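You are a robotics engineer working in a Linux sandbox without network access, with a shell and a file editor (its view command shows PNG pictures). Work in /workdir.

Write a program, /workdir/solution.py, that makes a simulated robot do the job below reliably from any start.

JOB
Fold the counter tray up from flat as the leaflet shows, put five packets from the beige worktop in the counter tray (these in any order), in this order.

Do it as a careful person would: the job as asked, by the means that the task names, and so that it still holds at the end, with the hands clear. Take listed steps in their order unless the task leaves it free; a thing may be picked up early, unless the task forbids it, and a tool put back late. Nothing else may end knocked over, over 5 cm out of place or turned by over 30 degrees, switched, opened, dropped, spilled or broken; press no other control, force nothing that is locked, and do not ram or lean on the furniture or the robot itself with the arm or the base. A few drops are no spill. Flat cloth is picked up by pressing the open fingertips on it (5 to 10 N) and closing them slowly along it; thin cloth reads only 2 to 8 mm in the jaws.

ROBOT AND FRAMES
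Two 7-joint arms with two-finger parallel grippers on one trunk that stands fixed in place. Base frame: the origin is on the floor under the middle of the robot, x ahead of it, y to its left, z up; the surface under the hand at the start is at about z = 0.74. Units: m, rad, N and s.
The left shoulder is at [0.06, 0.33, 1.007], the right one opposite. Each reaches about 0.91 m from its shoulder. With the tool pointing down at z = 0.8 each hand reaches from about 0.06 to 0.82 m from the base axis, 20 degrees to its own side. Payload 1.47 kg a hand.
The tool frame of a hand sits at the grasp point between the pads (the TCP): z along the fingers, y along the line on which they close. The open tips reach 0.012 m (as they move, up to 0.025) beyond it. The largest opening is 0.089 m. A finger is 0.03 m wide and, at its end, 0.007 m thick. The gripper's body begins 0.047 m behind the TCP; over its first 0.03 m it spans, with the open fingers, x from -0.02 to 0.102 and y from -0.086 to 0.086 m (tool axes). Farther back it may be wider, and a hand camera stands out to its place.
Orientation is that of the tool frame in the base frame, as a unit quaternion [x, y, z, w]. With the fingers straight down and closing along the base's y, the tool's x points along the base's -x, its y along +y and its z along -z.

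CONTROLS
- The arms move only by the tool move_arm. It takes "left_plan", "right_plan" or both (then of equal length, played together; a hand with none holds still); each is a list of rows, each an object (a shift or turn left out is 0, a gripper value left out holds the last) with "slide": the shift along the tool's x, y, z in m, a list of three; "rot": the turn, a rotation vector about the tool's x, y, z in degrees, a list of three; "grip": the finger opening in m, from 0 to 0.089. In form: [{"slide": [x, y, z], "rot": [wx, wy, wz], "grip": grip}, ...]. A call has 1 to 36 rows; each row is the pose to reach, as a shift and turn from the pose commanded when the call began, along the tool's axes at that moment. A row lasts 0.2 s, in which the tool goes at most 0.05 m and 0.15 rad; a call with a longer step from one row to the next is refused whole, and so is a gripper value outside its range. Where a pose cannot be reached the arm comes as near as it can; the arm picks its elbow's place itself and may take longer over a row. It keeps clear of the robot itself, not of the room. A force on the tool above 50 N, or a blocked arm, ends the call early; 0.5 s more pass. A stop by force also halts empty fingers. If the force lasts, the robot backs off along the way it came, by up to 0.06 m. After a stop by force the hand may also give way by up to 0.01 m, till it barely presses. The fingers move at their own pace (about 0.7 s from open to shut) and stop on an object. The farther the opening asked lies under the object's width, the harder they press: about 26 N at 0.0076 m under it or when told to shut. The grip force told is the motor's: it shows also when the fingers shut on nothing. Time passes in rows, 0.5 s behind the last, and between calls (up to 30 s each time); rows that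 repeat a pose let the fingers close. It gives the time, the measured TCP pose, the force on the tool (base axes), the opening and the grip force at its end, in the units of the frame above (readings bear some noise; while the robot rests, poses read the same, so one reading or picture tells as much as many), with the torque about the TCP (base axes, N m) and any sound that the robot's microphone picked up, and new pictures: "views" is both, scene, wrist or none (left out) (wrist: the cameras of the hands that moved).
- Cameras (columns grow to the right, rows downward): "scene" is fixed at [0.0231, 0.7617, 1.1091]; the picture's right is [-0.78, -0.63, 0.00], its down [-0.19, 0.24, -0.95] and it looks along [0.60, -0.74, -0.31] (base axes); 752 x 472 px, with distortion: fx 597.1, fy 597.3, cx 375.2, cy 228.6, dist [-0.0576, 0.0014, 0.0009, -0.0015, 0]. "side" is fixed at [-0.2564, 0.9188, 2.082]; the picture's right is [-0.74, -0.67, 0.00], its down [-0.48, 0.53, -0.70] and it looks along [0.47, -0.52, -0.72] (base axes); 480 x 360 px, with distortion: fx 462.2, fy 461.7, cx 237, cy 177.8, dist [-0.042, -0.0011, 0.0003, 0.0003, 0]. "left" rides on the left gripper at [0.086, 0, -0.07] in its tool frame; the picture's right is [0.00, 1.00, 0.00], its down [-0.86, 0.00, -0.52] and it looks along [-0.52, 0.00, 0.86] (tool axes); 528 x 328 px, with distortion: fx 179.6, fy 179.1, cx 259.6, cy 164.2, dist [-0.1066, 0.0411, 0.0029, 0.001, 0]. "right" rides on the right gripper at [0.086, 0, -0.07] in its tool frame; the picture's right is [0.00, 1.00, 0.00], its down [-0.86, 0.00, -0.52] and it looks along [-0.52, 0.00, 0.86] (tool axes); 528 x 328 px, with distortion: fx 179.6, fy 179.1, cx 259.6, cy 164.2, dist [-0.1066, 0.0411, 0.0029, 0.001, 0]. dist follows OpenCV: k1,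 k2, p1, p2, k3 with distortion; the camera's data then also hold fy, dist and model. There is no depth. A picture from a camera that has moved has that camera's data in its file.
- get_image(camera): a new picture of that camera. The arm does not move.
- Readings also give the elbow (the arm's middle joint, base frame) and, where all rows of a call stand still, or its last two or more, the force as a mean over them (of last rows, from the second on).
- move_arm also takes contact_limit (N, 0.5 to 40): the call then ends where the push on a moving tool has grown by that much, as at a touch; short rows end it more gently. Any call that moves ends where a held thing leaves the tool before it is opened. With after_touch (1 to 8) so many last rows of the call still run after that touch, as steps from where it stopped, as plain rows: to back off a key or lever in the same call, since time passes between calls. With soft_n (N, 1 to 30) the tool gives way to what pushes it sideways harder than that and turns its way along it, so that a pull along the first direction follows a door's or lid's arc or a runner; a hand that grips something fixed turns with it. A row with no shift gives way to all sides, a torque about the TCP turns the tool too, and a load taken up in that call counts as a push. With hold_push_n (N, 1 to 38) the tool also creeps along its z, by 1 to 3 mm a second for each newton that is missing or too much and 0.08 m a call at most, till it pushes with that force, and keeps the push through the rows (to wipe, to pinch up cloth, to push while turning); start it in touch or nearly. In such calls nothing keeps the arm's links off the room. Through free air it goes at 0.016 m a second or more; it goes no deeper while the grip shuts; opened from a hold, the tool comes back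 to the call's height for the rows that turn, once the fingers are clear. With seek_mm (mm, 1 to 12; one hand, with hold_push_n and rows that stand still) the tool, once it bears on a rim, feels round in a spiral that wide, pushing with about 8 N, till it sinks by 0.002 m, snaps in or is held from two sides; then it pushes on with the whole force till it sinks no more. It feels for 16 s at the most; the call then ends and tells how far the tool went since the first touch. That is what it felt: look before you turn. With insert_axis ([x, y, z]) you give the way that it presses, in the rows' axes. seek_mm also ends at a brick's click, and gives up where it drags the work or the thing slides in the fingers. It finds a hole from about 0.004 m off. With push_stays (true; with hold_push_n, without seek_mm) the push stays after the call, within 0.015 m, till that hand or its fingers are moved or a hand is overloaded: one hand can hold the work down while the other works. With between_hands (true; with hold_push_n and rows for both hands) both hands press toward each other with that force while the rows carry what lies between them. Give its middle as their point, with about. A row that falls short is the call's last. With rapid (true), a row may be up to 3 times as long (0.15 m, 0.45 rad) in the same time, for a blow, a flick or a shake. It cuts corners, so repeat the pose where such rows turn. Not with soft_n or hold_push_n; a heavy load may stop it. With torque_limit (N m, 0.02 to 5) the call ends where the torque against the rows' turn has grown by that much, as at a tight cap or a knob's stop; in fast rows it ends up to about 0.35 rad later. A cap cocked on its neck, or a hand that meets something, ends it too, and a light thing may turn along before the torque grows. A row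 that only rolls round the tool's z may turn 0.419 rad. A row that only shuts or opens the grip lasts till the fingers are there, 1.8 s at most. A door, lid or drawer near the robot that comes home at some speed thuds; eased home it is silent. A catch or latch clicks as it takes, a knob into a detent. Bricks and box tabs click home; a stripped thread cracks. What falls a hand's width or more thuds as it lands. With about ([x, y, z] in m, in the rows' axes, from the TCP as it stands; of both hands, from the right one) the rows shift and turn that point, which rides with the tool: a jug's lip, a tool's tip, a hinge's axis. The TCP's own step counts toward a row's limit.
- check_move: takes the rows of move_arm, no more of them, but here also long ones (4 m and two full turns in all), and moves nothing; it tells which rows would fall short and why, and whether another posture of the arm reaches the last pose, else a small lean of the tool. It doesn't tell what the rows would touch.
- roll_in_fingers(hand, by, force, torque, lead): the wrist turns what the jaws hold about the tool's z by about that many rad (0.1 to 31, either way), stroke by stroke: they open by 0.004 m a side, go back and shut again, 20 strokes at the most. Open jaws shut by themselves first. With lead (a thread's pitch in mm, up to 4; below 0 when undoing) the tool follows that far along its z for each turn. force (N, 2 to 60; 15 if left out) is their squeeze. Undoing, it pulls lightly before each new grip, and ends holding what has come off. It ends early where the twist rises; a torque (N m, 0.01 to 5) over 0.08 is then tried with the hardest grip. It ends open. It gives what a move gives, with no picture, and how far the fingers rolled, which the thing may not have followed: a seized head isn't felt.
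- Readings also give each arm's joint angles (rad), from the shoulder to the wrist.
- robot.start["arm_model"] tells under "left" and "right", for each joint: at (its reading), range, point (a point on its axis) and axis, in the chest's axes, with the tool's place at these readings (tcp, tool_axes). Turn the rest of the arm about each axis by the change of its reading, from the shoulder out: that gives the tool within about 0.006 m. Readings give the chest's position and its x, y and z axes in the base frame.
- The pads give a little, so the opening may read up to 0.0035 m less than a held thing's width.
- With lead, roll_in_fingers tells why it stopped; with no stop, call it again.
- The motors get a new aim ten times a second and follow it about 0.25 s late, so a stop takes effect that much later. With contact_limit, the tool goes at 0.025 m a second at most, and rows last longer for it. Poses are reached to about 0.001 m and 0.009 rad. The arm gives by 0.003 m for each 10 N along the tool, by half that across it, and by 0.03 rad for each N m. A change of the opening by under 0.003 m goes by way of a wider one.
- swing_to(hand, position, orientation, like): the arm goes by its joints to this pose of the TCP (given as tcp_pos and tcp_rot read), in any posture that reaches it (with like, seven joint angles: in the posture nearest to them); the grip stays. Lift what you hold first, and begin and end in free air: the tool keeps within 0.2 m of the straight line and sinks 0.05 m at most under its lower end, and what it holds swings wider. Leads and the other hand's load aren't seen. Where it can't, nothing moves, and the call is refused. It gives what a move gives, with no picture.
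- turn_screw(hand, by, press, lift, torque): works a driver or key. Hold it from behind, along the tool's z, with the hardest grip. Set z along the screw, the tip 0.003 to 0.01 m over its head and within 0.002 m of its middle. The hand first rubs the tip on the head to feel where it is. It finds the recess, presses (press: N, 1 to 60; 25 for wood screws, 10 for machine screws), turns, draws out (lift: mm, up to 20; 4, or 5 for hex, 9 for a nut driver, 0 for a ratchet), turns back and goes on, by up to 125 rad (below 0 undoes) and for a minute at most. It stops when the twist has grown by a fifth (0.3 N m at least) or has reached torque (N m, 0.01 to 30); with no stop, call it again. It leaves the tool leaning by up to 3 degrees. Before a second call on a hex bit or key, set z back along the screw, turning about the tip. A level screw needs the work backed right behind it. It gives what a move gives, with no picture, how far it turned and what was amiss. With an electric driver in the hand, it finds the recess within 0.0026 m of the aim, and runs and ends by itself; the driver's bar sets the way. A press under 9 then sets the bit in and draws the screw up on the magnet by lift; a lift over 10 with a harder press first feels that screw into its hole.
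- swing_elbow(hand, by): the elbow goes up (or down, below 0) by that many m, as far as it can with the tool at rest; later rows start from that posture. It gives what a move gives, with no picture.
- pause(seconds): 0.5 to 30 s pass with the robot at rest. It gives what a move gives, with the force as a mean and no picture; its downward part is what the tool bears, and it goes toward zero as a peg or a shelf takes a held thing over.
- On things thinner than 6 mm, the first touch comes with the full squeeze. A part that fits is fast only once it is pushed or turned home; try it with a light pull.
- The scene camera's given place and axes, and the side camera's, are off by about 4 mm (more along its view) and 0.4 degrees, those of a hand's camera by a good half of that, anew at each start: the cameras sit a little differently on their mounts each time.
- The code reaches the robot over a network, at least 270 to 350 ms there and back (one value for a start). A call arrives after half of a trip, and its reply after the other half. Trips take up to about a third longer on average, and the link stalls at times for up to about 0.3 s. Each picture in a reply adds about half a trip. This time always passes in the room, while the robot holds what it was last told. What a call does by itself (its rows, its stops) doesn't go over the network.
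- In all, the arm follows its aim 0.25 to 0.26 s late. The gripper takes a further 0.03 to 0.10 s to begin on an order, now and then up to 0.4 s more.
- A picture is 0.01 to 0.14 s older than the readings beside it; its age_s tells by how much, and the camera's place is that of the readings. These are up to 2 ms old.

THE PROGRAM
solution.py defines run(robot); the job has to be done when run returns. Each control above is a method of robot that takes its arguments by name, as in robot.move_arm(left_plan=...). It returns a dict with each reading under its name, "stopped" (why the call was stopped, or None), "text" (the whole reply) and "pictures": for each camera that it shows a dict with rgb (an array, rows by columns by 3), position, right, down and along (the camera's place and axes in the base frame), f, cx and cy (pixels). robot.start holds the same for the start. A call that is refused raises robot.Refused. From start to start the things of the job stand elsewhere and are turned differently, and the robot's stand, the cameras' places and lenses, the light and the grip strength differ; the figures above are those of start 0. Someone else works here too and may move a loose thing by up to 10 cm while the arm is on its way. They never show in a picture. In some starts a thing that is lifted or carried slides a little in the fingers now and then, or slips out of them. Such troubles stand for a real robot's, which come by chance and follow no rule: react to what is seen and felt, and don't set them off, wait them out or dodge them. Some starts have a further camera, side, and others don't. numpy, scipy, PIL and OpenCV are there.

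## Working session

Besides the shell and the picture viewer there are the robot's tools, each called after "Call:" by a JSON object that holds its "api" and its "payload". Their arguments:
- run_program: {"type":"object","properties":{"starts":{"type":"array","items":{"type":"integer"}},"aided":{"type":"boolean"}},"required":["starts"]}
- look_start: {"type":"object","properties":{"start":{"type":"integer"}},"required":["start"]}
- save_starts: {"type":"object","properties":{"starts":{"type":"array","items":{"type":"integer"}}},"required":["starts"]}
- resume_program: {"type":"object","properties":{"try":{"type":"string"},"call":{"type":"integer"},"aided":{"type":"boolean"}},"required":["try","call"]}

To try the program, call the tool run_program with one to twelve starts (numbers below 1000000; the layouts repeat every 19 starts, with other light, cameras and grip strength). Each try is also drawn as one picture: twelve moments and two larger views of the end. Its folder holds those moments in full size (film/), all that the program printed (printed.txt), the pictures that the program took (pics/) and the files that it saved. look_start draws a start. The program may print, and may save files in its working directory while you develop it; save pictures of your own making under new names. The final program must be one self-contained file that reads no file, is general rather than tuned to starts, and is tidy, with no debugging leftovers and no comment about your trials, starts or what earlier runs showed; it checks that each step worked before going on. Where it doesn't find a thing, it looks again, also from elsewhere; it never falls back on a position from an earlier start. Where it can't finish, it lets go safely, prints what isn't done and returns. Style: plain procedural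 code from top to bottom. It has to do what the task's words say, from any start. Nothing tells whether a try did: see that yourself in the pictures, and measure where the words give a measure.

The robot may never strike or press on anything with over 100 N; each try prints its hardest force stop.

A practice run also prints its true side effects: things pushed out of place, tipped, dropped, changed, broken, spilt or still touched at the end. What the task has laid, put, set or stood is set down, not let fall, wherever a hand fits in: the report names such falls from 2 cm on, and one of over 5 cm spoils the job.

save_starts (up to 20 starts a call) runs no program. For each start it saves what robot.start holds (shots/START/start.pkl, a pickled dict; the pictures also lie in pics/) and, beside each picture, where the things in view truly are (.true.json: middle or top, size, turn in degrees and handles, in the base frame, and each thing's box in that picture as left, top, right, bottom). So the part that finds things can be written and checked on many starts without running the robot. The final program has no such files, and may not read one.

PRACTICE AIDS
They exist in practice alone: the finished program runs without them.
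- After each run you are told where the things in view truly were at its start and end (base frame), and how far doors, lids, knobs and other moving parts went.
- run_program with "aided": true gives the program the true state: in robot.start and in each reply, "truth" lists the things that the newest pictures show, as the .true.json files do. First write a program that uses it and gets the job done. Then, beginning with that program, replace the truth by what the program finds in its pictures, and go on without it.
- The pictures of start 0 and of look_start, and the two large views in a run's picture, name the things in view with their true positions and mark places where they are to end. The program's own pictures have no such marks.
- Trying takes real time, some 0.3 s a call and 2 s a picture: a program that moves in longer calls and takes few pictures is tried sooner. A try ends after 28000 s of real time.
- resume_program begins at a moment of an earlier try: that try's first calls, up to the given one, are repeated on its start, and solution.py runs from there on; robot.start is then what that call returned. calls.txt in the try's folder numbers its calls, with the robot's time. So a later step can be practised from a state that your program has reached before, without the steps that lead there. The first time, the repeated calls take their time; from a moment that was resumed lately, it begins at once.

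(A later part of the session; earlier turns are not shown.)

```bash
cd /workdir && cat src/6_packets.py src/7_main.py
```

```text
# ---------------------------------------------------------------- packets, and room to work

GRASP_HEIGHT, GRASP_OPENING, SQUEEZE, CARRY = 0.031, 0.062, 0.030, 0.105
FINGER_BOX = ((0.015, PACKET_WIDTH / 2 + 0.012),)
# Packets lie crosswise in the tray and in a zigzag, which leaves room for the fingers: places from its middle.
ZIGZAG = np.array([(0.028 * (-1) ** abs(i), 0.048 * i, np.pi / 2) for i in range(-2, 3)])


def box_points(box):
    return place_grid((0, 0, 0), (*box, 0), (box[0] / 3, box[1] / 3, 1))


def hand_for(place):
    return "left" if place[1] > state["tray"][1] else "right"


def grasp_at(hand, place, heading=-45):
    """The pose that closes across a packet, with the camera nearest that heading. Far off, the wrist leans back."""
    c, u, _ = axes(place)
    camera = min((u, -u), key=lambda way: abs(heading_of(hand, pointing_down(way)) - heading))
    home = (SHOULDER * (1, SIDE[hand], 1) - c) * (1, 1, 0)
    for lean in range(0, 36, 5):
        pose = c + UP * GRASP_HEIGHT, leaning(home, lean) @ pointing_down(camera), GRASP_OPENING
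        if stretch(hand, raised(pose, CRUISE - GRASP_HEIGHT)) < REACH:
            break
    lowest = np.abs(pose[1][2]) @ (0.015, GRASP_OPENING / 2 + 0.007, tip_length(GRASP_OPENING))
    return raised(pose, max(lowest + 0.003 - GRASP_HEIGHT, 0))


def is_far(place):
    return grasp_at(hand_for(place), place)[1][2, 2] > -0.99


def by_its_ends(place):
    """Whether a packet lies so near a wall or another packet that the fingers have more room at its ends."""
    walls = [(HALF_LENGTH - 0.004, HALF_WIDTH)]
    outside = np.sign(clearance(state["tray"], axes(place)[0], walls))
    others = [other for other in state["packets"] + state["inside"] if np.linalg.norm((other - place)[:2]) > 0.025]

    def finger_room(*box):
        points = in_base(place, box_points(box))
        return min([(outside * clearance(state["tray"], points, walls)).min() - 0.012]
                   + [clearance(other, points, PACKET_BOX).min() + 0.008 for other in others])

    return finger_room(0.015, 0.039) < min(0, finger_room(0.052, 0.015) - 0.004)


def holding(hand):
    return hand in state["taken"] and measured(hand)[2] > SQUEEZE and state["reply"][hand + "_gripper_force"] > 3


def find_again(hand, place):
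    """Look at a packet on the worktop from right above it."""
    for _ in range(4):
        travel({hand: raised(grasp_at(hand, place), CRUISE - GRASP_HEIGHT)})
        views = look([hand])
        found = find_packets(views, place[:2], (0.025, 0.025), 1)
        if not found:
            break
        shift, place = np.linalg.norm((found[0] - place)[:2]), found[0]
        if shift < 0.015:
            return place
    raise Failed("a packet was not where it had been seen")


def pick(hand, place):
    """Grip the packet at that place. Gives the pose that does."""
    grasp = opened(grasp_at(hand, place + (0, 0, np.pi / 2)), 0.089) if by_its_ends(place) else grasp_at(hand, place)
    travel({hand: raised(grasp, 0.06)})
    lower({hand: grasp})
    move({hand: [opened(grasp, SQUEEZE)] * 2})
    state["taken"] = {hand: grasp}
    if not holding(hand):
        raise Failed("the fingers closed on no packet")
    return grasp


def set_down(hand, goal, slack=0.018):
    """Carry the held packet to the goal, lower it till it bears on something, and let go."""
    goal = opened(goal, SQUEEZE)
    travel({hand: raised(goal, CARRY - GRASP_HEIGHT)}, CARRY)
    if holding(hand):
        move({hand: [raised(goal, -0.005)]}, 0.005, contact_limit=3)
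    if not holding(hand):
        raise Failed("a packet slipped out of the fingers")
    if measured(hand)[0][2] > goal[0][2] + slack:
        raise Failed("a packet met something on its way down")
    release = opened(measured(hand), min(measured(hand)[2] + 0.0095, 0.089))
    move({hand: [release] * 2})
    state["taken"] = {}
    move({hand: [raised(release, CRUISE - GRASP_HEIGHT)]}, 0.02)


def in_the_way(packet, places):
    """Whether a packet lies where the blank slides through these places, or where the hands fold it at the last."""
    hull = packet_parts([packet])[0]
    return clearance(places[-1], hull, WORKSPACE).min() < 0 or any(clearance(place, hull, BLANK + FLANKS).min() < 0.008 for place in places)


def park(index, places):
    """Move a packet to the nearest free spot within easy reach that is out of the tray's way."""
    packet = state["packets"][index]
    hand = hand_for(packet)
    spots = place_grid(packet, (0.3, 0.3, 0), (0.015, 0.015, 1))
    good = (room("to_edge", spots) > 0.06) & (room("to_back", spots) > 0.08) & (spots[:, 1] * SIDE[hand] > 0.05)
    good &= np.hypot(spots[:, 0] - SHOULDER[0], np.abs(spots[:, 1]) - SHOULDER[1]) < REACH - 0.04
    for other in state["packets"][:index] + state["packets"][index + 1:]:
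        good &= np.linalg.norm((spots - other)[:, :2], axis=1) > 0.095
    spots = sorted(spots[good], key=lambda spot: np.linalg.norm(spot - packet))
    nudges = [(0.015 * a, 0.015 * b, 0) for a, b in CORNERS]
    spot = next((spot for spot in spots if not any(in_the_way(spot + nudge, places) for nudge in nudges)), None)
    if spot is None:
        raise Failed("there was no free spot for a packet")
    packet = find_again(hand, packet)
    grasp = pick(hand, packet)
    set_down(hand, (grasp[0] + np.r_[(spot - packet)[:2], 0], *grasp[1:]))
    state["packets"][index] = np.r_[spot[:2], packet[2]]
    travel({hand: lookout(hand)})


def shortfall(places, back):
    """By how much each place misses what the next folds need, with that hand at the far wall: at most 0 is good."""
    def at(*points):
        return in_base(places, [(u, v, 0) for u, v in points])[..., :2]

    def overreach(hand, u, v):
        return np.hypot(np.linalg.norm(at((u * SIDE[hand], v))[:, 0] - SHOULDER[:2] * (1, SIDE[hand]), axis=1), 0.1) - REACH

    if min(state["folds"]["wall", side] for side in (1, -1)) < 60:
        borne = at((0, -0.145), (0.153, -0.09), (-0.153, -0.09), (0.285, 0), (-0.285, 0))
        arm = at((0, 0.13))[:, 0] - SHOULDER[:2] * (1, SIDE[back])
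        past_other_arm = (places[:, 2] - np.arctan2(arm[:, 1], arm[:, 0])) * SIDE[back]
        needs = [overreach(back, 0.018, 0.168), 0.22 * (0.545 - past_other_arm), 0.45 - places[:, 0]]
    else:
        borne = at((0.153, -0.105), (-0.153, -0.105), (0.285, -0.02), (-0.285, -0.02))
        needs = [overreach(hand, 0.16, 0.13) for hand in HANDS] + [0.43 - places[:, 0]]
    tall = at(*[(u, 0.129) for u in np.linspace(-0.22, 0.22, 7)], (0.26, 0.07), (-0.26, 0.07))
    return np.max(needs + [0.005 - room("to_edge", borne).min(axis=1), 0.06 - room("to_back", tall).min(axis=1),
                           np.abs(places[:, 1]) - 0.15, 0.2 * (np.abs(places[:, 2]) - 0.45)], axis=0)


def working_place():
    """The nearest place where the tray can be folded, and the hand for its far wall there."""
    for hand in HANDS:
        if shortfall(state["tray"][None], hand)[0] + state["margin"] <= 0:
            return state["tray"], hand
    places = place_grid((0.55, 0, 0), (0.12, 0.15, 0.45), (0.005, 0.01, 0.025))
    effort = np.linalg.norm((places - state["tray"]) * (1, 1, 0.25), axis=1)
    cost = np.array([effort + 20 * np.maximum(shortfall(places, hand) + state["margin"] + 0.015, 0) for hand in HANDS])
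    hand, best = np.unravel_index(np.argmin(cost), cost.shape)
    return places[best], HANDS[hand]


def slide_tray(goal):
    """Take the card lightly between two pads at its ends and slide it to the goal."""
    for lean in range(0, 25, 4):
        if max(stretch(hand, end_pose(hand, (at_ends(hand)[2], 0), 4.5, side=-lean)) for hand in HANDS) < REACH - 0.01:
            break
    pose = flank(at_ends, dict.fromkeys(HANDS, -lean))
    move({hand: [pose(hand, 0.008, 0, (0, 1)), pose(hand, 0, 0, (5, 1))] for hand in HANDS}, 0.004)
    for state["tray"] in np.linspace(state["tray"], goal, 4)[1:]:
        move({hand: [pose(hand, 0, 0.0005, (5, 0))] for hand in HANDS}, 0.008)
    move({hand: [pose(hand, 0.008, 0.001), pose(hand, 0.008, 0.07)] for hand in HANDS})
    locate_tray()


def make_room():
    """Bring the tray to where both hands can fold it, with no packet in the way."""
    for _ in range(3):
        goal, state["back"] = working_place()
        places = np.linspace(state["tray"], goal, 8)
        for index, packet in enumerate(state["packets"]):
            if in_the_way(packet, places):
                park(index, places)
        locate_tray()
        if np.linalg.norm((goal - state["tray"]) * (1, 1, 0.25)) < 0.012:
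            return
        slide_tray(goal)


def from_tray(slot):
    """A place that is given from the tray's middle, in the base frame."""
    return np.r_[in_base(state["tray"], [(slot[1], slot[0], 0)])[0, :2], state["tray"][2] + slot[2]]


def plan_slots():
    """Places from the tray's middle, from right to left, for the packets that are not yet in it, and how crowded they are."""
    count = PACKET_COUNT - len(state["inside"])
    spots = place_grid((0, 0, 0), (0.028, 0.096, 0), (0.007, 0.008, 1))
    slots = np.vstack([spots, spots + (0, 0, np.pi / 2)])
    places = np.array([from_tray(slot) for slot in slots])
    points = in_base(places, np.vstack([box_points(box) for box in PACKET_BOX + FINGER_BOX]))

    def overlap(place, boxes):
        return np.maximum(0.002 - clearance(place, points, boxes), 0).sum(axis=1)

    def cost(plan):
        return alone[plan].sum() + np.triu(paired[plan][:, plan], 1).sum()

    alone = 0.01 * np.linalg.norm((slots[:, None] - ZIGZAG) * (1, 1, 0.01), axis=2).min(axis=1)
    alone += sum(overlap(place, PACKET_BOX) for place in state["inside"])
    paired = np.array([overlap(place, PACKET_BOX + FINGER_BOX) for place in places])
    paired = (paired + paired.T) / 2
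    plans = [list(np.argsort(alone)[:count])] + np.random.default_rng(0).integers(len(slots), size=(300, count)).tolist()
    for plan in plans:
        for _ in range(4 * count):
            plan.pop(0)
            plan.append(np.argmin(alone + paired[plan].sum(axis=0)))
    plan = min(plans, key=cost)
    return sorted(slots[plan], key=lambda slot: slot[1]), cost(plan)


def straighten():
    """Take the packet that lies most askew in the tray to a place where it leaves room for the rest."""
    askew = [min(np.linalg.norm((from_tray(slot) - packet)[:2]) for slot in ZIGZAG) for packet in state["inside"]]
    packet = state["inside"].pop(np.argmax(askew))
    goal = min((from_tray(slot) for slot in plan_slots()[0]), key=lambda place: np.linalg.norm((place - packet)[:2]))
    hand = hand_for(packet)
    travel({OTHER[hand]: lookout(OTHER[hand], 0.19, 0.26)})
    turned = np.pi / 2 * by_its_ends(packet)
    pick(hand, packet)
    set_down(hand, grasp_at(hand, goal + (0, 0, turned)))
    state["inside"].append(goal)


def stow(hand, packet, slot):
    """Put a packet in the tray."""
    travel({OTHER[hand]: lookout(OTHER[hand], 0.19, 0.26)})
    packet = find_again(hand, packet)
    if by_its_ends(packet):
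        raise Failed("there was no room to grip a packet")
    pick(hand, packet)
    travel({hand: opened(raised(grasp_at(hand, from_tray(slot)), CARRY - GRASP_HEIGHT + CARD), SQUEEZE)}, CARRY)
    if holding(hand):
        confirm_tray(HANDS)
    set_down(hand, raised(grasp_at(hand, from_tray(slot)), CARD))


def fill_tray():
    """Stow the packets from the tray's middle outward, so that none is carried over another, and count them."""
    for index, packet in enumerate(state["packets"]):
        if is_far(packet) or by_its_ends(packet):
            park(index, [state["tray"]])
    if state["packets"] and plan_slots()[1] > 0.05:
        straighten()
    slots = plan_slots()[0] if state["packets"] else []
    state["packets"].sort(key=lambda packet: abs(packet[1] - state["tray"][1]))
    while state["packets"]:
        hand = hand_for(state["packets"][0])
        count = sum(hand_for(packet) == hand for packet in state["packets"])
        stow(hand, state["packets"][0], slots.pop(count - 1 if hand == "right" else -count))
        state["packets"].pop(0)
    locate_tray()
    look_inside()
    if len(state["inside"]) < PACKET_COUNT:
        raise Failed(f"only {len(state['inside'])} packets were seen in the tray")


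# ---------------------------------------------------------------- the job

def begin(robot):
    folds = {("wall", side): 0.0 for side in (1, -1)}
    folds.update({("ear", side, end): 0.0 for side in (1, -1) for end in (1, -1)})
    folds.update({(crease, end): 0.0 for crease in FLAP for end in (1, -1)})
    state.update(robot=robot, reply=robot.start, table=0.74, mount={hand: np.zeros(6) for hand in HANDS},
                 beige={}, folds=folds, packets=[], inside=[], taken={}, clicks=0, tabs={1: 0, -1: 0}, margin=0.0)
    state["aim"] = {hand: measured(hand) for hand in HANDS}


def let_go():
    """Ease every push, put a held packet back where it lay, and lift both hands clear."""
    for hand in HANDS:
        with contextlib.suppress(Failed):
            position, rotation, opening = measured(hand)
            if np.linalg.norm(force_on(hand)) > 4:
                move({hand: [(position + unit(force_on(hand)) * 0.004, rotation, state["aim"][hand][2])]})
            if holding(hand):
                set_down(hand, state["taken"][hand], CARRY)
            elif opening > CARD and state["reply"][hand + "_gripper_force"] > 3:
                move({hand: [opened(state["aim"][hand], opening + 0.015)] * 2})
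    state["taken"] = {}
    for hand in HANDS:
        with contextlib.suppress(Failed):
            move({hand: [raised(state["aim"][hand], max(state["table"] + CRUISE - measured(hand)[0][2], 0))]}, 0.02)


def persist(step, arguments, tries):
    """Do a step. Where it fails, let go, look at everything anew, clear the way and try again."""
    for attempt in range(tries):
        try:
            if attempt and step is not survey:
                take_stock()
            if attempt and step not in (survey, make_room, fill_tray):
                make_room()
            return step(*arguments)
        except Failed:
            let_go()
            if attempt == tries - 1:
                raise


def run(robot):
    begin(robot)
    steps = (("find the tray", survey, (), 1),
             ("make room", make_room, (), 6),
             ("fold the long walls up", fold_walls, (), 6),
             ("bring the ends within reach", make_room, (), 6),
             ("fold the left ears in", fold_ears, ("left",), 6),
             ("fold the right ears in", fold_ears, ("right",), 6),
             ("roll the left end over and lock it", fold_end, ("left",), 6),
             ("roll the right end over and lock it", fold_end, ("right",), 6),
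             ("put five packets in the tray", fill_tray, (), 12))
    for i, (_, step, arguments, tries) in enumerate(steps):
        try:
            persist(step, arguments, tries)
        except Failed as failure:
            print(f"Stopped: {failure}. Not done: {'; '.join(left[0] for left in steps[i:])}.")
            return
    with contextlib.suppress(Failed):
        travel({hand: lookout(hand, 0.25, 0.26) for hand in HANDS})
    print("The tray is folded and locked, and five packets lie in it.")
```

```bash
cd /workdir && cat > dev/final.sh <<'EOF'
cd /workdir
python3 - <<'PY'
import glob, ast
parts = [open(f).read().strip("\n") for f in sorted(glob.glob("src/*.py"))]
text = "\n\n\n".join(parts) + "\n"
ast.parse(text)
open("solution.py", "w").write(text)
PY
EOF
sh dev/final.sh; wc -l solution.py; python3 -m pyflakes solution.py 2>&1 | head; python3 - <<'EOF'
import ast,re,collections
src=open('/workdir/solution.py').read()
t=ast.parse(src)
names=[]
for n in t.body:
    if isinstance(n,(ast.FunctionDef,ast.ClassDef)): names.append(n.name)
    elif isinstance(n,ast.Assign):
        for x in ast.walk(n.targets[0]):
            if isinstance(x,ast.Name): names.append(x.id)
for n in names:
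    if len(re.findall(r'\b'+n+r'\b',src))<2: print('unused',n)
print([k for k,v in collections.Counter(names).items() if v>1])
print(max(len(l) for l in src.splitlines()))
print(re.findall(r'truth|open\(|pickle|print\(',src))
EOF
ls shots | head -30; python3 - <<'EOF'
import json,glob
for f in sorted(glob.glob('/workdir/shots/*/pics/*scene.true.json')):
    d=json.load(open(f))
    print(f.split('/')[3], str(d)[:200]); 
EOF
```

```text
1356 solution.py
python3.13: No module named pyflakes
unused run
[]
160
['print(', 'print(']
0
1
10
11
12
13
14
15
16
17
18
2
3
4
5
6
7
8
9
0 {'time_s': 0.0, 'things': [{'name': 'counter tray', 'centre': [0.541, 0.069, 0.741], 'size': [0.306, 0.153, 0.003], 'yaw': -105.0, 'tilt': 0, 'foot_top_z': [0.74, 0.743], 'box': [290, 247, 505, 327]},
1 {'time_s': 0.0, 'things': [{'name': 'counter tray', 'centre': [0.637, 0.084, 0.741], 'size': [0.306, 0.153, 0.003], 'yaw': -128.0, 'tilt': 0, 'foot_top_z': [0.74, 0.743], 'box': [329, 227, 427, 318]},
10 {'time_s': 0.0, 'things': [{'name': 'counter tray', 'centre': [0.509, -0.016, 0.741], 'size': [0.306, 0.153, 0.003], 'yaw': 104.0, 'tilt': 0, 'foot_top_z': [0.74, 0.743], 'box': [310, 229, 478, 319]},
11 {'time_s': 0.0, 'things': [{'name': 'counter tray', 'centre': [0.554, -0.014, 0.741], 'size': [0.306, 0.153, 0.003], 'yaw': -92.0, 'tilt': 0, 'foot_top_z': [0.74, 0.743], 'box': [262, 265, 426, 337]},
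12 {'time_s': 0.0, 'things': [{'name': 'counter tray', 'centre': [0.617, 0.002, 0.741], 'size': [0.306, 0.153, 0.003], 'yaw': -95.0, 'tilt': 0, 'foot_top_z': [0.74, 0.743], 'box': [293, 255, 495, 319]}, 
13 {'time_s': 0.0, 'things': [{'name': 'counter tray', 'centre': [0.585, 0.008, 0.741], 'size': [0.306, 0.153, 0.003], 'yaw': -91.0, 'tilt': 0, 'foot_top_z': [0.74, 0.743], 'box': [319, 224, 450, 311]}, 
14 {'time_s': 0.0, 'things': [{'name': 'counter tray', 'centre': [0.482, 0.109, 0.741], 'size': [0.306, 0.153, 0.003], 'yaw': -89.0, 'tilt': 0, 'foot_top_z': [0.74, 0.743], 'box': [303, 250, 432, 315]}, 
15 {'time_s': 0.0, 'things': [{'name': 'counter tray', 'centre': [0.566, -0.051, 0.741], 'size': [0.306, 0.153, 0.003], 'yaw': -108.0, 'tilt': 0, 'foot_top_z': [0.74, 0.743], 'box': [305, 243, 495, 345]}
16 {'time_s': 0.0, 'things': [{'name': 'counter tray', 'centre': [0.571, -0.002, 0.741], 'size': [0.306, 0.153, 0.003], 'yaw': -111.0, 'tilt': 0, 'foot_top_z': [0.74, 0.743], 'box': [347, 236, 478, 313]}
17 {'time_s': 0.0, 'things': [{'name': 'counter tray', 'centre': [0.522, -0.101, 0.741], 'size': [0.306, 0.153, 0.003], 'yaw': -83.0, 'tilt': 0, 'foot_top_z': [0.74, 0.743], 'box': [339, 231, 493, 331]},
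18 {'time_s': 0.0, 'things': [{'name': 'counter tray', 'centre': [0.645, 0.074, 0.741], 'size': [0.306, 0.153, 0.003], 'yaw': -81.0, 'tilt': 0, 'foot_top_z': [0.74, 0.743], 'box': [302, 218, 430, 284]}, 
2 {'time_s': 0.0, 'things': [{'name': 'counter tray', 'centre': [0.56, -0.008, 0.741], 'size': [0.306, 0.153, 0.003], 'yaw': 95.0, 'tilt': 0, 'foot_top_z': [0.74, 0.743], 'box': [321, 230, 447, 317]}, {
3 {'time_s': 0.0, 'things': [{'name': 'counter tray', 'centre': [0.597, 0.04, 0.741], 'size': [0.306, 0.153, 0.003], 'yaw': -113.0, 'tilt': 0, 'foot_top_z': [0.74, 0.743], 'box': [305, 253, 456, 343]}, 
4 {'time_s': 0.0, 'things': [{'name': 'counter tray', 'centre': [0.581, -0.022, 0.741], 'size': [0.306, 0.153, 0.003], 'yaw': 68.0, 'tilt': 0, 'foot_top_z': [0.74, 0.743], 'box': [326, 242, 436, 313]}, 
5 {'time_s': 0.0, 'things': [{'name': 'counter tray', 'centre': [0.54, -0.093, 0.741], 'size': [0.306, 0.153, 0.003], 'yaw': 94.0, 'tilt': 0, 'foot_top_z': [0.74, 0.743], 'box': [294, 227, 449, 325]}, {
6 {'time_s': 0.0, 'things': [{'name': 'counter tray', 'centre': [0.536, 0.137, 0.741], 'size': [0.306, 0.153, 0.003], 'yaw': -79.0, 'tilt': 0, 'foot_top_z': [0.74, 0.743], 'box': [255, 229, 448, 310]}, 
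7 {'time_s': 0.0, 'things': [{'name': 'counter tray', 'centre': [0.528, 0.044, 0.741], 'size': [0.306, 0.153, 0.003], 'yaw': -106.0, 'tilt': 0, 'foot_top_z': [0.74, 0.743], 'box': [370, 223, 489, 312]},
8 {'time_s': 0.0, 'things': [{'name': 'counter tray', 'centre': [0.481, -0.005, 0.741], 'size': [0.306, 0.153, 0.003], 'yaw': 106.0, 'tilt': 0, 'foot_top_z': [0.74, 0.743], 'box': [270, 212, 459, 296]},
9 {'time_s': 0.0, 'things': [{'name': 'counter tray', 'centre': [0.517, 0.157, 0.741], 'size': [0.306, 0.153, 0.003], 'yaw': 77.0, 'tilt': 0, 'foot_top_z': [0.74, 0.743], 'box': [287, 224, 460, 329]}, {
```

Call:
{"api": "run_program", "payload": {"starts": [100,101,102,103,104,105,106,107,108,109]}}

```text
start 100: the program ran to its end; ended at 776 s after 370 calls; force stops 0; side effects: none; picture: runs/129_start100/film.png
truly, at the start (base frame, m): counter tray middle [0.54, -0.093, 0.741], turned 94.0 degrees; packet middle [0.535, 0.248, 0.76], turned -84.0 degrees; counter tray inside top [0.536, -0.094, 0.743], turned 94.0 degrees; packet middle [0.393, -0.398, 0.76], turned -114.0 degrees; packet middle [0.364, 0.252, 0.76], turned -87.0 degrees; packet middle [0.497, -0.447, 0.76], turned -79.0 degrees; packet middle [0.688, 0.205, 0.76], turned -97.0 degrees; counter tray right back ear middle [0.424, 0.082, 0.741], turned to 0.0 degrees (shut 90.0, open 0.0); counter tray right wall top middle [0.524, 0.116, 0.741], turned to 0.0 degrees (shut 90.0, open 0.0); counter tray right inner wall middle [0.521, 0.145, 0.741], turned to 0.0 degrees (shut 90.0, open 0.0); counter tray right outer wall middle [0.526, 0.086, 0.741], turned to 0.0 degrees (shut 90.0, open 0.0); counter tray right front ear middle [0.627, 0.098, 0.741], turned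 to 0.0 degrees (shut 90.0, open 0.0); counter tray back wall middle [0.437, -0.102, 0.741], turned to 0.0 degrees (shut 90.0, open 0.0); counter tray left back ear middle [0.453, -0.285, 0.741], turned to 0.0 degrees (shut 90.0, open 0.0); counter tray left outer wall middle [0.554, -0.273, 0.741], turned to 0.0 degrees (shut 90.0, open 0.0); counter tray front wall middle [0.643, -0.085, 0.741], turned to 0.0 degrees (shut 90.0, open 0.0)
truly, at the end (base frame, m): counter tray middle [0.453, -0.072, 0.741], turned 103.0 degrees; packet middle [0.417, -0.034, 0.763], turned -168.0 degrees; counter tray inside top [0.45, -0.073, 0.743], turned 103.0 degrees; packet middle [0.462, 0.029, 0.763], turned -167.0 degrees; packet middle [0.481, -0.064, 0.763], turned -167.0 degrees; packet middle [0.436, -0.126, 0.763], turned 13.0 degrees; packet middle [0.504, -0.16, 0.763], turned 13.0 degrees; counter tray right wall top middle [0.421, 0.074, 0.794], turned to 92.7 degrees (shut 90.0, open 0.0); counter tray left wall top middle [0.486, -0.219, 0.794], turned to 94.6 degrees (shut 90.0, open 0.0); counter tray right outer wall middle [0.42, 0.078, 0.768], turned to 89.5 degrees (shut 90.0, open 0.0); counter tray left outer wall middle [0.487, -0.222, 0.768], turned to 89.5 degrees (shut 90.0, open 0.0); counter tray right inner wall middle [0.421, 0.071, 0.768], turned to 86.5 degrees (shut 90.0, open 0.0); counter tray left inner wall middle [0.485, -0.215, 0.768], turned to 84.6 degrees (shut 90.0, open 0.0); counter tray right front ear middle [0.462, 0.084, 0.768], turned to 89.6 degrees (shut 90.0, open 0.0); counter tray right back ear middle [0.378, 0.065, 0.769], turned to 89.6 degrees (shut 90.0, open 0.0); counter tray left back ear middle [0.444, -0.228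, 0.769], turned to 89.6 degrees (shut 90.0, open 0.0)
truly, parts that move: counter tray right back ear turns from 90 (shut) to 0 (open) degrees: 0 at the start, -19.3 to 149.3 on the way, 89.6 at the end; counter tray right wall top turns from 90 (shut) to 0 (open) degrees: 0 at the start, 0 to 98.7 on the way, 92.7 at the end; counter tray right inner wall turns from 90 (shut) to 0 (open) degrees: 0 at the start, 0 to 108.9 on the way, 86.5 at the end; counter tray right outer wall turns from 90 (shut) to 0 (open) degrees: 0 at the start, -0.1 to 92.3 on the way, 89.5 at the end; counter tray right front ear turns from 90 (shut) to 0 (open) degrees: 0 at the start, -24.7 to 154.4 on the way, 89.6 at the end; counter tray back wall turns from 90 (shut) to 0 (open) degrees: 0 at the start, 0 to 144.6 on the way, 86.2 at the end; counter tray left back ear turns from 90 (shut) to 0 (open) degrees: 0 at the start, -19.3 to 152.2 on the way, 89.6 at the end; counter tray left outer wall turns from 90 (shut) to 0 (open) degrees: 0 at the start, 0 to 90.5 on the way, 89.5 at the end
The tray is folded and locked, and five packets lie in it.

start 101: the program ran to its end; ended at 826 s after 380 calls; force stops 0; side effects: none; picture: runs/129_start101/film.png
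truly, at the start (base frame, m): counter tray middle [0.536, 0.137, 0.741], turned -79.0 degrees; packet middle [0.454, -0.243, 0.76], turned -64.0 degrees; counter tray inside top [0.54, 0.138, 0.743], turned -79.0 degrees; packet middle [0.539, 0.466, 0.76], turned -92.0 degrees; packet middle [0.449, 0.505, 0.76], turned -79.0 degrees; packet middle [0.614, -0.205, 0.76], turned -91.0 degrees; packet middle [0.71, 0.428, 0.76], turned -111.0 degrees; counter tray right front ear middle [0.47, -0.063, 0.741], turned to 0.0 degrees (shut 90.0, open 0.0); counter tray right outer wall middle [0.57, -0.04, 0.741], turned to 0.0 degrees (shut 90.0, open 0.0); counter tray right wall top middle [0.575, -0.069, 0.741], turned to 0.0 degrees (shut 90.0, open 0.0); counter tray right inner wall middle [0.581, -0.098, 0.741], turned to 0.0 degrees (shut 90.0, open 0.0); counter tray front wall middle [0.434, 0.118, 0.741], turned to 0.0 degrees (shut 90.0, open 0.0); counter tray left inner wall middle [0.491, 0.372, 0.741], turned to 0.0 degrees (shut 90.0, open 0.0); counter tray left wall top middle [0.496, 0.343, 0.741], turned to 0.0 degrees (shut 90.0, open 0.0); counter tray left outer wall middle [0.502, 0.314, 0.741], turned to 0.0 degrees (shut 90.0, open 0.0); counter tray left front ear middle [0.401, 0.299, 0.741], turned to 0.0 degrees (shut 90.0, open 0.0)
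truly, at the end (base frame, m): counter tray middle [0.484, 0.09, 0.741], turned -72.0 degrees; packet middle [0.542, 0.009, 0.763], turned 19.0 degrees; counter tray inside top [0.488, 0.092, 0.743], turned -72.0 degrees; packet middle [0.473, 0.035, 0.763], turned 19.0 degrees; packet middle [0.509, 0.099, 0.763], turned -161.0 degrees; packet middle [0.442, 0.127, 0.763], turned -161.0 degrees; packet middle [0.481, 0.191, 0.763], turned -162.0 degrees; counter tray right wall top middle [0.532, -0.052, 0.794], turned to 94.8 degrees (shut 90.0, open 0.0); counter tray left wall top middle [0.437, 0.233, 0.794], turned to 92.8 degrees (shut 90.0, open 0.0); counter tray right outer wall middle [0.533, -0.055, 0.768], turned to 89.5 degrees (shut 90.0, open 0.0); counter tray left outer wall middle [0.436, 0.236, 0.768], turned to 89.5 degrees (shut 90.0, open 0.0); counter tray right inner wall middle [0.531, -0.048, 0.768], turned to 84.4 degrees (shut 90.0, open 0.0); counter tray right front ear middle [0.49, -0.066, 0.769], turned to 89.6 degrees (shut 90.0, open 0.0); counter tray right back ear middle [0.573, -0.038, 0.769], turned to 89.6 degrees (shut 90.0, open 0.0); counter tray left inner wall middle [0.438, 0.229, 0.768], turned to 86.5 degrees (shut 90.0, open 0.0); counter tray left back ear middle [0.479, 0.247, 0.769], turned to 89.6 degrees (shut 90.0, open 0.0)
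truly, parts that move: counter tray right front ear turns from 90 (shut) to 0 (open) degrees: 0 at the start, -20.5 to 152.3 on the way, 89.6 at the end; counter tray right outer wall turns from 90 (shut) to 0 (open) degrees: 0 at the start, 0 to 90.6 on the way, 89.5 at the end; counter tray right wall top turns from 90 (shut) to 0 (open) degrees: 0 at the start, -0.1 to 98.6 on the way, 94.8 at the end; counter tray right inner wall turns from 90 (shut) to 0 (open) degrees: 0 at the start, 0 to 108.2 on the way, 84.4 at the end; counter tray front wall turns from 90 (shut) to 0 (open) degrees: 0 at the start, 0 to 145.1 on the way, 86.1 at the end; counter tray left inner wall turns from 90 (shut) to 0 (open) degrees: 0 at the start, 0 to 111 on the way, 86.5 at the end; counter tray left wall top turns from 90 (shut) to 0 (open) degrees: 0 at the start, 0 to 97.8 on the way, 92.8 at the end; counter tray left outer wall turns from 90 (shut) to 0 (open) degrees: 0 at the start, 0 to 92.3 on the way, 89.5 at the end
The tray is folded and locked, and five packets lie in it.

start 102: the program ran to its end; ended at 751 s after 359 calls; force stops 0; side effects: none; picture: runs/129_start102/film.png
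truly, at the start (base frame, m): counter tray middle [0.528, 0.044, 0.741], turned -106.0 degrees; packet middle [0.419, -0.334, 0.76], turned -77.0 degrees; counter tray inside top [0.531, 0.043, 0.743], turned -106.0 degrees; packet middle [0.616, -0.302, 0.76], turned -66.0 degrees; packet middle [0.644, 0.433, 0.76], turned -88.0 degrees; packet middle [0.4, 0.437, 0.76], turned -103.0 degrees; packet middle [0.397, 0.29, 0.76], turned -108.0 degrees; counter tray left front ear middle [0.482, 0.249, 0.741], turned to 0.0 degrees (shut 90.0, open 0.0); counter tray right outer wall middle [0.477, -0.129, 0.741], turned to 0.0 degrees (shut 90.0, open 0.0); counter tray right wall top middle [0.469, -0.158, 0.741], turned to 0.0 degrees (shut 90.0, open 0.0); counter tray right front ear middle [0.378, -0.104, 0.741], turned to 0.0 degrees (shut 90.0, open 0.0); counter tray right inner wall middle [0.461, -0.186, 0.741], turned to 0.0 degrees (shut 90.0, open 0.0); counter tray front wall middle [0.429, 0.073, 0.741], turned to 0.0 degrees (shut 90.0, open 0.0); counter tray right back ear middle [0.574, -0.162, 0.741], turned to 0.0 degrees (shut 90.0, open 0.0); counter tray left outer wall middle [0.578, 0.217, 0.741], turned to 0.0 degrees (shut 90.0, open 0.0); counter tray left wall top middle [0.586, 0.245, 0.741], turned to 0.0 degrees (shut 90.0, open 0.0)
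truly, at the end (base frame, m): counter tray middle [0.469, 0.049, 0.741], turned -101.0 degrees; packet middle [0.496, 0.043, 0.763], turned 169.0 degrees; counter tray inside top [0.473, 0.049, 0.743], turned -101.0 degrees; packet middle [0.432, 0.006, 0.763], turned -11.0 degrees; packet middle [0.477, -0.052, 0.763], turned -11.0 degrees; packet middle [0.451, 0.101, 0.763], turned 169.0 degrees; packet middle [0.517, 0.138, 0.763], turned 169.0 degrees; counter tray right wall top middle [0.44, -0.098, 0.794], turned to 93.6 degrees (shut 90.0, open 0.0); counter tray left wall top middle [0.498, 0.197, 0.794], turned to 94.7 degrees (shut 90.0, open 0.0); counter tray right outer wall middle [0.44, -0.101, 0.768], turned to 89.5 degrees (shut 90.0, open 0.0); counter tray left outer wall middle [0.498, 0.2, 0.768], turned to 89.5 degrees (shut 90.0, open 0.0); counter tray right inner wall middle [0.441, -0.094, 0.768], turned to 85.6 degrees (shut 90.0, open 0.0); counter tray left inner wall middle [0.497, 0.193, 0.768], turned to 84.5 degrees (shut 90.0, open 0.0); counter tray right front ear middle [0.397, -0.09, 0.769], turned to 89.6 degrees (shut 90.0, open 0.0); counter tray right back ear middle [0.482, -0.106, 0.768], turned to 89.6 degrees (shut 90.0, open 0.0); counter tray left front ear middle [0.454, 0.205, 0.769], turned to 89.6 degrees (shut 90.0, open 0.0)
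truly, parts that move: counter tray left front ear turns from 90 (shut) to 0 (open) degrees: 0 at the start, -20.8 to 149.7 on the way, 89.6 at the end; counter tray right outer wall turns from 90 (shut) to 0 (open) degrees: 0 at the start, 0 to 90.6 on the way, 89.5 at the end; counter tray right wall top turns from 90 (shut) to 0 (open) degrees: 0 at the start, 0 to 99.2 on the way, 93.6 at the end; counter tray right front ear turns from 90 (shut) to 0 (open) degrees: 0 at the start, -20.8 to 147.5 on the way, 89.6 at the end; counter tray right inner wall turns from 90 (shut) to 0 (open) degrees: 0 at the start, 0 to 108.2 on the way, 85.6 at the end; counter tray front wall turns from 90 (shut) to 0 (open) degrees: 0 at the start, 0 to 145.2 on the way, 86.1 at the end; counter tray right back ear turns from 90 (shut) to 0 (open) degrees: 0 at the start, -27.5 to 161.9 on the way, 89.6 at the end; counter tray left outer wall turns from 90 (shut) to 0 (open) degrees: 0 at the start, -0.1 to 92.4 on the way, 89.5 at the end
The tray is folded and locked, and five packets lie in it.

start 103: the program ran to its end; ended at 796 s after 393 calls; force stops 0; side effects: none; picture: runs/129_start103/film.png
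truly, at the start (base frame, m): counter tray middle [0.481, -0.005, 0.741], turned 106.0 degrees; packet middle [0.664, 0.336, 0.76], turned -93.0 degrees; counter tray inside top [0.478, -0.006, 0.743], turned 106.0 degrees; packet middle [0.455, 0.349, 0.76], turned -111.0 degrees; packet middle [0.321, 0.381, 0.76], turned -93.0 degrees; packet middle [0.564, -0.337, 0.76], turned -67.0 degrees; packet middle [0.394, -0.4, 0.76], turned -106.0 degrees; counter tray right outer wall middle [0.433, 0.168, 0.741], turned to 0.0 degrees (shut 90.0, open 0.0); counter tray right wall top middle [0.424, 0.197, 0.741], turned to 0.0 degrees (shut 90.0, open 0.0); counter tray right inner wall middle [0.416, 0.225, 0.741], turned to 0.0 degrees (shut 90.0, open 0.0); counter tray right back ear middle [0.333, 0.144, 0.741], turned to 0.0 degrees (shut 90.0, open 0.0); counter tray right front ear middle [0.529, 0.2, 0.741], turned to 0.0 degrees (shut 90.0, open 0.0); counter tray back wall middle [0.382, -0.033, 0.741], turned to 0.0 degrees (shut 90.0, open 0.0); counter tray front wall middle [0.581, 0.023, 0.741], turned to 0.0 degrees (shut 90.0, open 0.0); counter tray left back ear middle [0.434, -0.21, 0.741], turned to 0.0 degrees (shut 90.0, open 0.0); counter tray left outer wall middle [0.53, -0.178, 0.741], turned to 0.0 degrees (shut 90.0, open 0.0)
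truly, at the end (base frame, m): counter tray middle [0.448, -0.046, 0.741], turned 102.0 degrees; packet middle [0.427, -0.1, 0.763], turned 12.0 degrees; counter tray inside top [0.444, -0.047, 0.743], turned 102.0 degrees; packet middle [0.493, -0.137, 0.763], turned 12.0 degrees; packet middle [0.477, -0.042, 0.763], turned -168.0 degrees; packet middle [0.41, -0.007, 0.763], turned -168.0 degrees; packet middle [0.453, 0.056, 0.763], turned -168.0 degrees; counter tray right wall top middle [0.417, 0.101, 0.794], turned to 93.4 degrees (shut 90.0, open 0.0); counter tray left wall top middle [0.479, -0.193, 0.794], turned to 94.8 degrees (shut 90.0, open 0.0); counter tray right outer wall middle [0.416, 0.104, 0.768], turned to 89.5 degrees (shut 90.0, open 0.0); counter tray right inner wall middle [0.417, 0.097, 0.768], turned to 85.8 degrees (shut 90.0, open 0.0); counter tray left outer wall middle [0.48, -0.196, 0.768], turned to 89.5 degrees (shut 90.0, open 0.0); counter tray right front ear middle [0.458, 0.11, 0.767], turned to 89.6 degrees (shut 90.0, open 0.0); counter tray right back ear middle [0.376, 0.092, 0.767], turned to 89.6 degrees (shut 90.0, open 0.0); counter tray left inner wall middle [0.479, -0.189, 0.768], turned to 84.4 degrees (shut 90.0, open 0.0); counter tray left back ear middle [0.438, -0.202, 0.767], turned to 89.6 degrees (shut 90.0, open 0.0)
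truly, parts that move: counter tray right outer wall turns from 90 (shut) to 0 (open) degrees: 0 at the start, -0.1 to 92.4 on the way, 89.5 at the end; counter tray right wall top turns from 90 (shut) to 0 (open) degrees: 0 at the start, -0.7 to 98.7 on the way, 93.4 at the end; counter tray right inner wall turns from 90 (shut) to 0 (open) degrees: 0 at the start, 0 to 107.4 on the way, 85.8 at the end; counter tray right back ear turns from 90 (shut) to 0 (open) degrees: 0 at the start, -21.2 to 147.5 on the way, 89.6 at the end; counter tray right front ear turns from 90 (shut) to 0 (open) degrees: 0 at the start, -22.6 to 154.8 on the way, 89.6 at the end; counter tray back wall turns from 90 (shut) to 0 (open) degrees: 0 at the start, 0 to 145.3 on the way, 90.3 at the end; counter tray front wall turns from 90 (shut) to 0 (open) degrees: 0 at the start, 0 to 145.8 on the way, 89.2 at the end; counter tray left back ear turns from 90 (shut) to 0 (open) degrees: 0 at the start, -21.2 to 153.9 on the way, 89.6 at the end
The tray is folded and locked, and five packets lie in it.

start 104: the program ran to its end; ended at 782 s after 420 calls; force stops 0; side effects: none; picture: runs/129_start104/film.png
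truly, at the start (base frame, m): counter tray middle [0.517, 0.157, 0.741], turned 77.0 degrees; packet middle [0.472, -0.281, 0.76], turned -61.0 degrees; counter tray inside top [0.513, 0.158, 0.743], turned 77.0 degrees; packet middle [0.525, 0.501, 0.76], turned -109.0 degrees; packet middle [0.646, -0.246, 0.76], turned -52.0 degrees; packet middle [0.398, 0.465, 0.76], turned -90.0 degrees; packet middle [0.679, 0.47, 0.76], turned -63.0 degrees; counter tray left back ear middle [0.377, -0.001, 0.741], turned to 0.0 degrees (shut 90.0, open 0.0); counter tray left inner wall middle [0.464, -0.077, 0.741], turned to 0.0 degrees (shut 90.0, open 0.0); counter tray left wall top middle [0.471, -0.048, 0.741], turned to 0.0 degrees (shut 90.0, open 0.0); counter tray left outer wall middle [0.477, -0.019, 0.741], turned to 0.0 degrees (shut 90.0, open 0.0); counter tray left front ear middle [0.576, -0.045, 0.741], turned to 0.0 degrees (shut 90.0, open 0.0); counter tray back wall middle [0.416, 0.179, 0.741], turned to 0.0 degrees (shut 90.0, open 0.0); counter tray front wall middle [0.617, 0.134, 0.741], turned to 0.0 degrees (shut 90.0, open 0.0)
truly, at the end (base frame, m): counter tray middle [0.441, 0.129, 0.741], turned 69.0 degrees; packet middle [0.472, -0.281, 0.76], turned -61.0 degrees; counter tray inside top [0.438, 0.131, 0.743], turned 69.0 degrees; packet middle [0.525, 0.501, 0.76], turned -109.0 degrees; packet middle [0.646, -0.246, 0.76], turned -52.0 degrees; packet middle [0.398, 0.465, 0.76], turned -90.0 degrees; packet middle [0.679, 0.47, 0.76], turned -63.0 degrees; counter tray right wall top middle [0.496, 0.269, 0.794], turned to 94.8 degrees (shut 90.0, open 0.0); counter tray right inner wall middle [0.494, 0.266, 0.768], turned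 to 84.4 degrees (shut 90.0, open 0.0); counter tray right outer wall middle [0.497, 0.272, 0.768], turned to 89.5 degrees (shut 90.0, open 0.0); counter tray right front ear middle [0.536, 0.254, 0.768], turned to 89.6 degrees (shut 90.0, open 0.0); counter tray right back ear middle [0.455, 0.285, 0.769], turned to 89.6 degrees (shut 90.0, open 0.0); counter tray left inner wall middle [0.355, -0.094, 0.742], turned to 0.2 degrees (shut 90.0, open 0.0); counter tray left wall top middle [0.365, -0.066, 0.742], turned to 0.0 degrees (shut 90.0, open 0.0); counter tray left outer wall middle [0.376, -0.038, 0.742], turned to 0.1 degrees (shut 90.0, open 0.0); counter tray left back ear middle [0.345, 0.004, 0.769], turned to 86.5 degrees (shut 90.0, open 0.0)
truly, parts that move: counter tray left back ear turns from 90 (shut) to 0 (open) degrees: 0 at the start, -22.1 to 149.8 on the way, 86.5 at the end; counter tray left inner wall turns from 90 (shut) to 0 (open) degrees: 0 at the start, 0 to 0.3 on the way, 0.2 at the end; counter tray left wall top turns from 90 (shut) to 0 (open) degrees: 0 at the start, 0 to 0.4 on the way, 0 at the end; counter tray left outer wall turns from 90 (shut) to 0 (open) degrees: 0 at the start, 0 to 0.8 on the way, 0.1 at the end; counter tray left front ear turns from 90 (shut) to 0 (open) degrees: 0 at the start, -27.6 to 160.1 on the way, 91.5 at the end; counter tray back wall turns from 90 (shut) to 0 (open) degrees: 0 at the start, -0.2 to 145.6 on the way, 86.1 at the end; counter tray front wall turns from 90 (shut) to 0 (open) degrees: 0 at the start, 0 to 146 on the way, 87.6 at the end; counter tray right back ear turns from 90 (shut) to 0 (open) degrees: 0 at the start, -22.1 to 149.2 on the way, 89.6 at the end
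Stopped: the tray was not where it had been seen. Not done: roll the right end over and lock it; put five packets in the tray.

start 105: the program ran to its end; ended at 702 s after 326 calls; force stops 0; side effects: none; picture: runs/129_start105/film.png
truly, at the start (base frame, m): counter tray middle [0.509, -0.016, 0.741], turned 104.0 degrees; packet middle [0.417, 0.362, 0.76], turned -96.0 degrees; counter tray inside top [0.505, -0.016, 0.743], turned 104.0 degrees; packet middle [0.512, 0.327, 0.76], turned -85.0 degrees; packet middle [0.624, -0.371, 0.76], turned -84.0 degrees; packet middle [0.706, 0.231, 0.76], turned -80.0 degrees; packet middle [0.433, -0.336, 0.76], turned -100.0 degrees; counter tray left wall top middle [0.558, -0.22, 0.741], turned to 0.0 degrees (shut 90.0, open 0.0); counter tray left inner wall middle [0.565, -0.248, 0.741], turned to 0.0 degrees (shut 90.0, open 0.0); counter tray left outer wall middle [0.551, -0.191, 0.741], turned to 0.0 degrees (shut 90.0, open 0.0); counter tray left front ear middle [0.651, -0.171, 0.741], turned to 0.0 degrees (shut 90.0, open 0.0); counter tray left back ear middle [0.453, -0.219, 0.741], turned to 0.0 degrees (shut 90.0, open 0.0); counter tray right inner wall middle [0.453, 0.217, 0.741], turned to 0.0 degrees (shut 90.0, open 0.0); counter tray right wall top middle [0.46, 0.188, 0.741], turned to 0.0 degrees (shut 90.0, open 0.0); leaflet middle [0.841, -0.073, 0.873], turned -78.0 degrees; counter tray right outer wall middle [0.467, 0.159, 0.741], turned to 0.0 degrees (shut 90.0, open 0.0)
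truly, at the end (base frame, m): counter tray middle [0.491, -0.024, 0.742], turned 105.0 degrees; packet middle [0.52, -0.017, 0.763], turned -165.0 degrees; counter tray inside top [0.487, -0.025, 0.743], turned 105.0 degrees; packet middle [0.476, -0.078, 0.763], turned 15.0 degrees; packet middle [0.541, -0.11, 0.763], turned 15.0 degrees; packet middle [0.453, 0.015, 0.763], turned -166.0 degrees; packet middle [0.495, 0.077, 0.763], turned -165.0 degrees; counter tray left wall top middle [0.53, -0.169, 0.794], turned to 94.9 degrees (shut 90.0, open 0.0); counter tray right wall top middle [0.452, 0.122, 0.794], turned to 94.2 degrees (shut 90.0, open 0.0); counter tray left outer wall middle [0.531, -0.172, 0.768], turned to 89.5 degrees (shut 90.0, open 0.0); counter tray right outer wall middle [0.451, 0.125, 0.768], turned to 89.5 degrees (shut 90.0, open 0.0); counter tray left inner wall middle [0.529, -0.165, 0.768], turned to 84.3 degrees (shut 90.0, open 0.0); counter tray right inner wall middle [0.453, 0.118, 0.768], turned to 85.0 degrees (shut 90.0, open 0.0); counter tray left back ear middle [0.488, -0.18, 0.769], turned to 89.6 degrees (shut 90.0, open 0.0); counter tray left front ear middle [0.571, -0.158, 0.767], turned to 89.6 degrees (shut 90.0, open 0.0); counter tray right back ear middle [0.41, 0.11, 0.769], turned to 89.6 degrees (shut 90.0, open 0.0)
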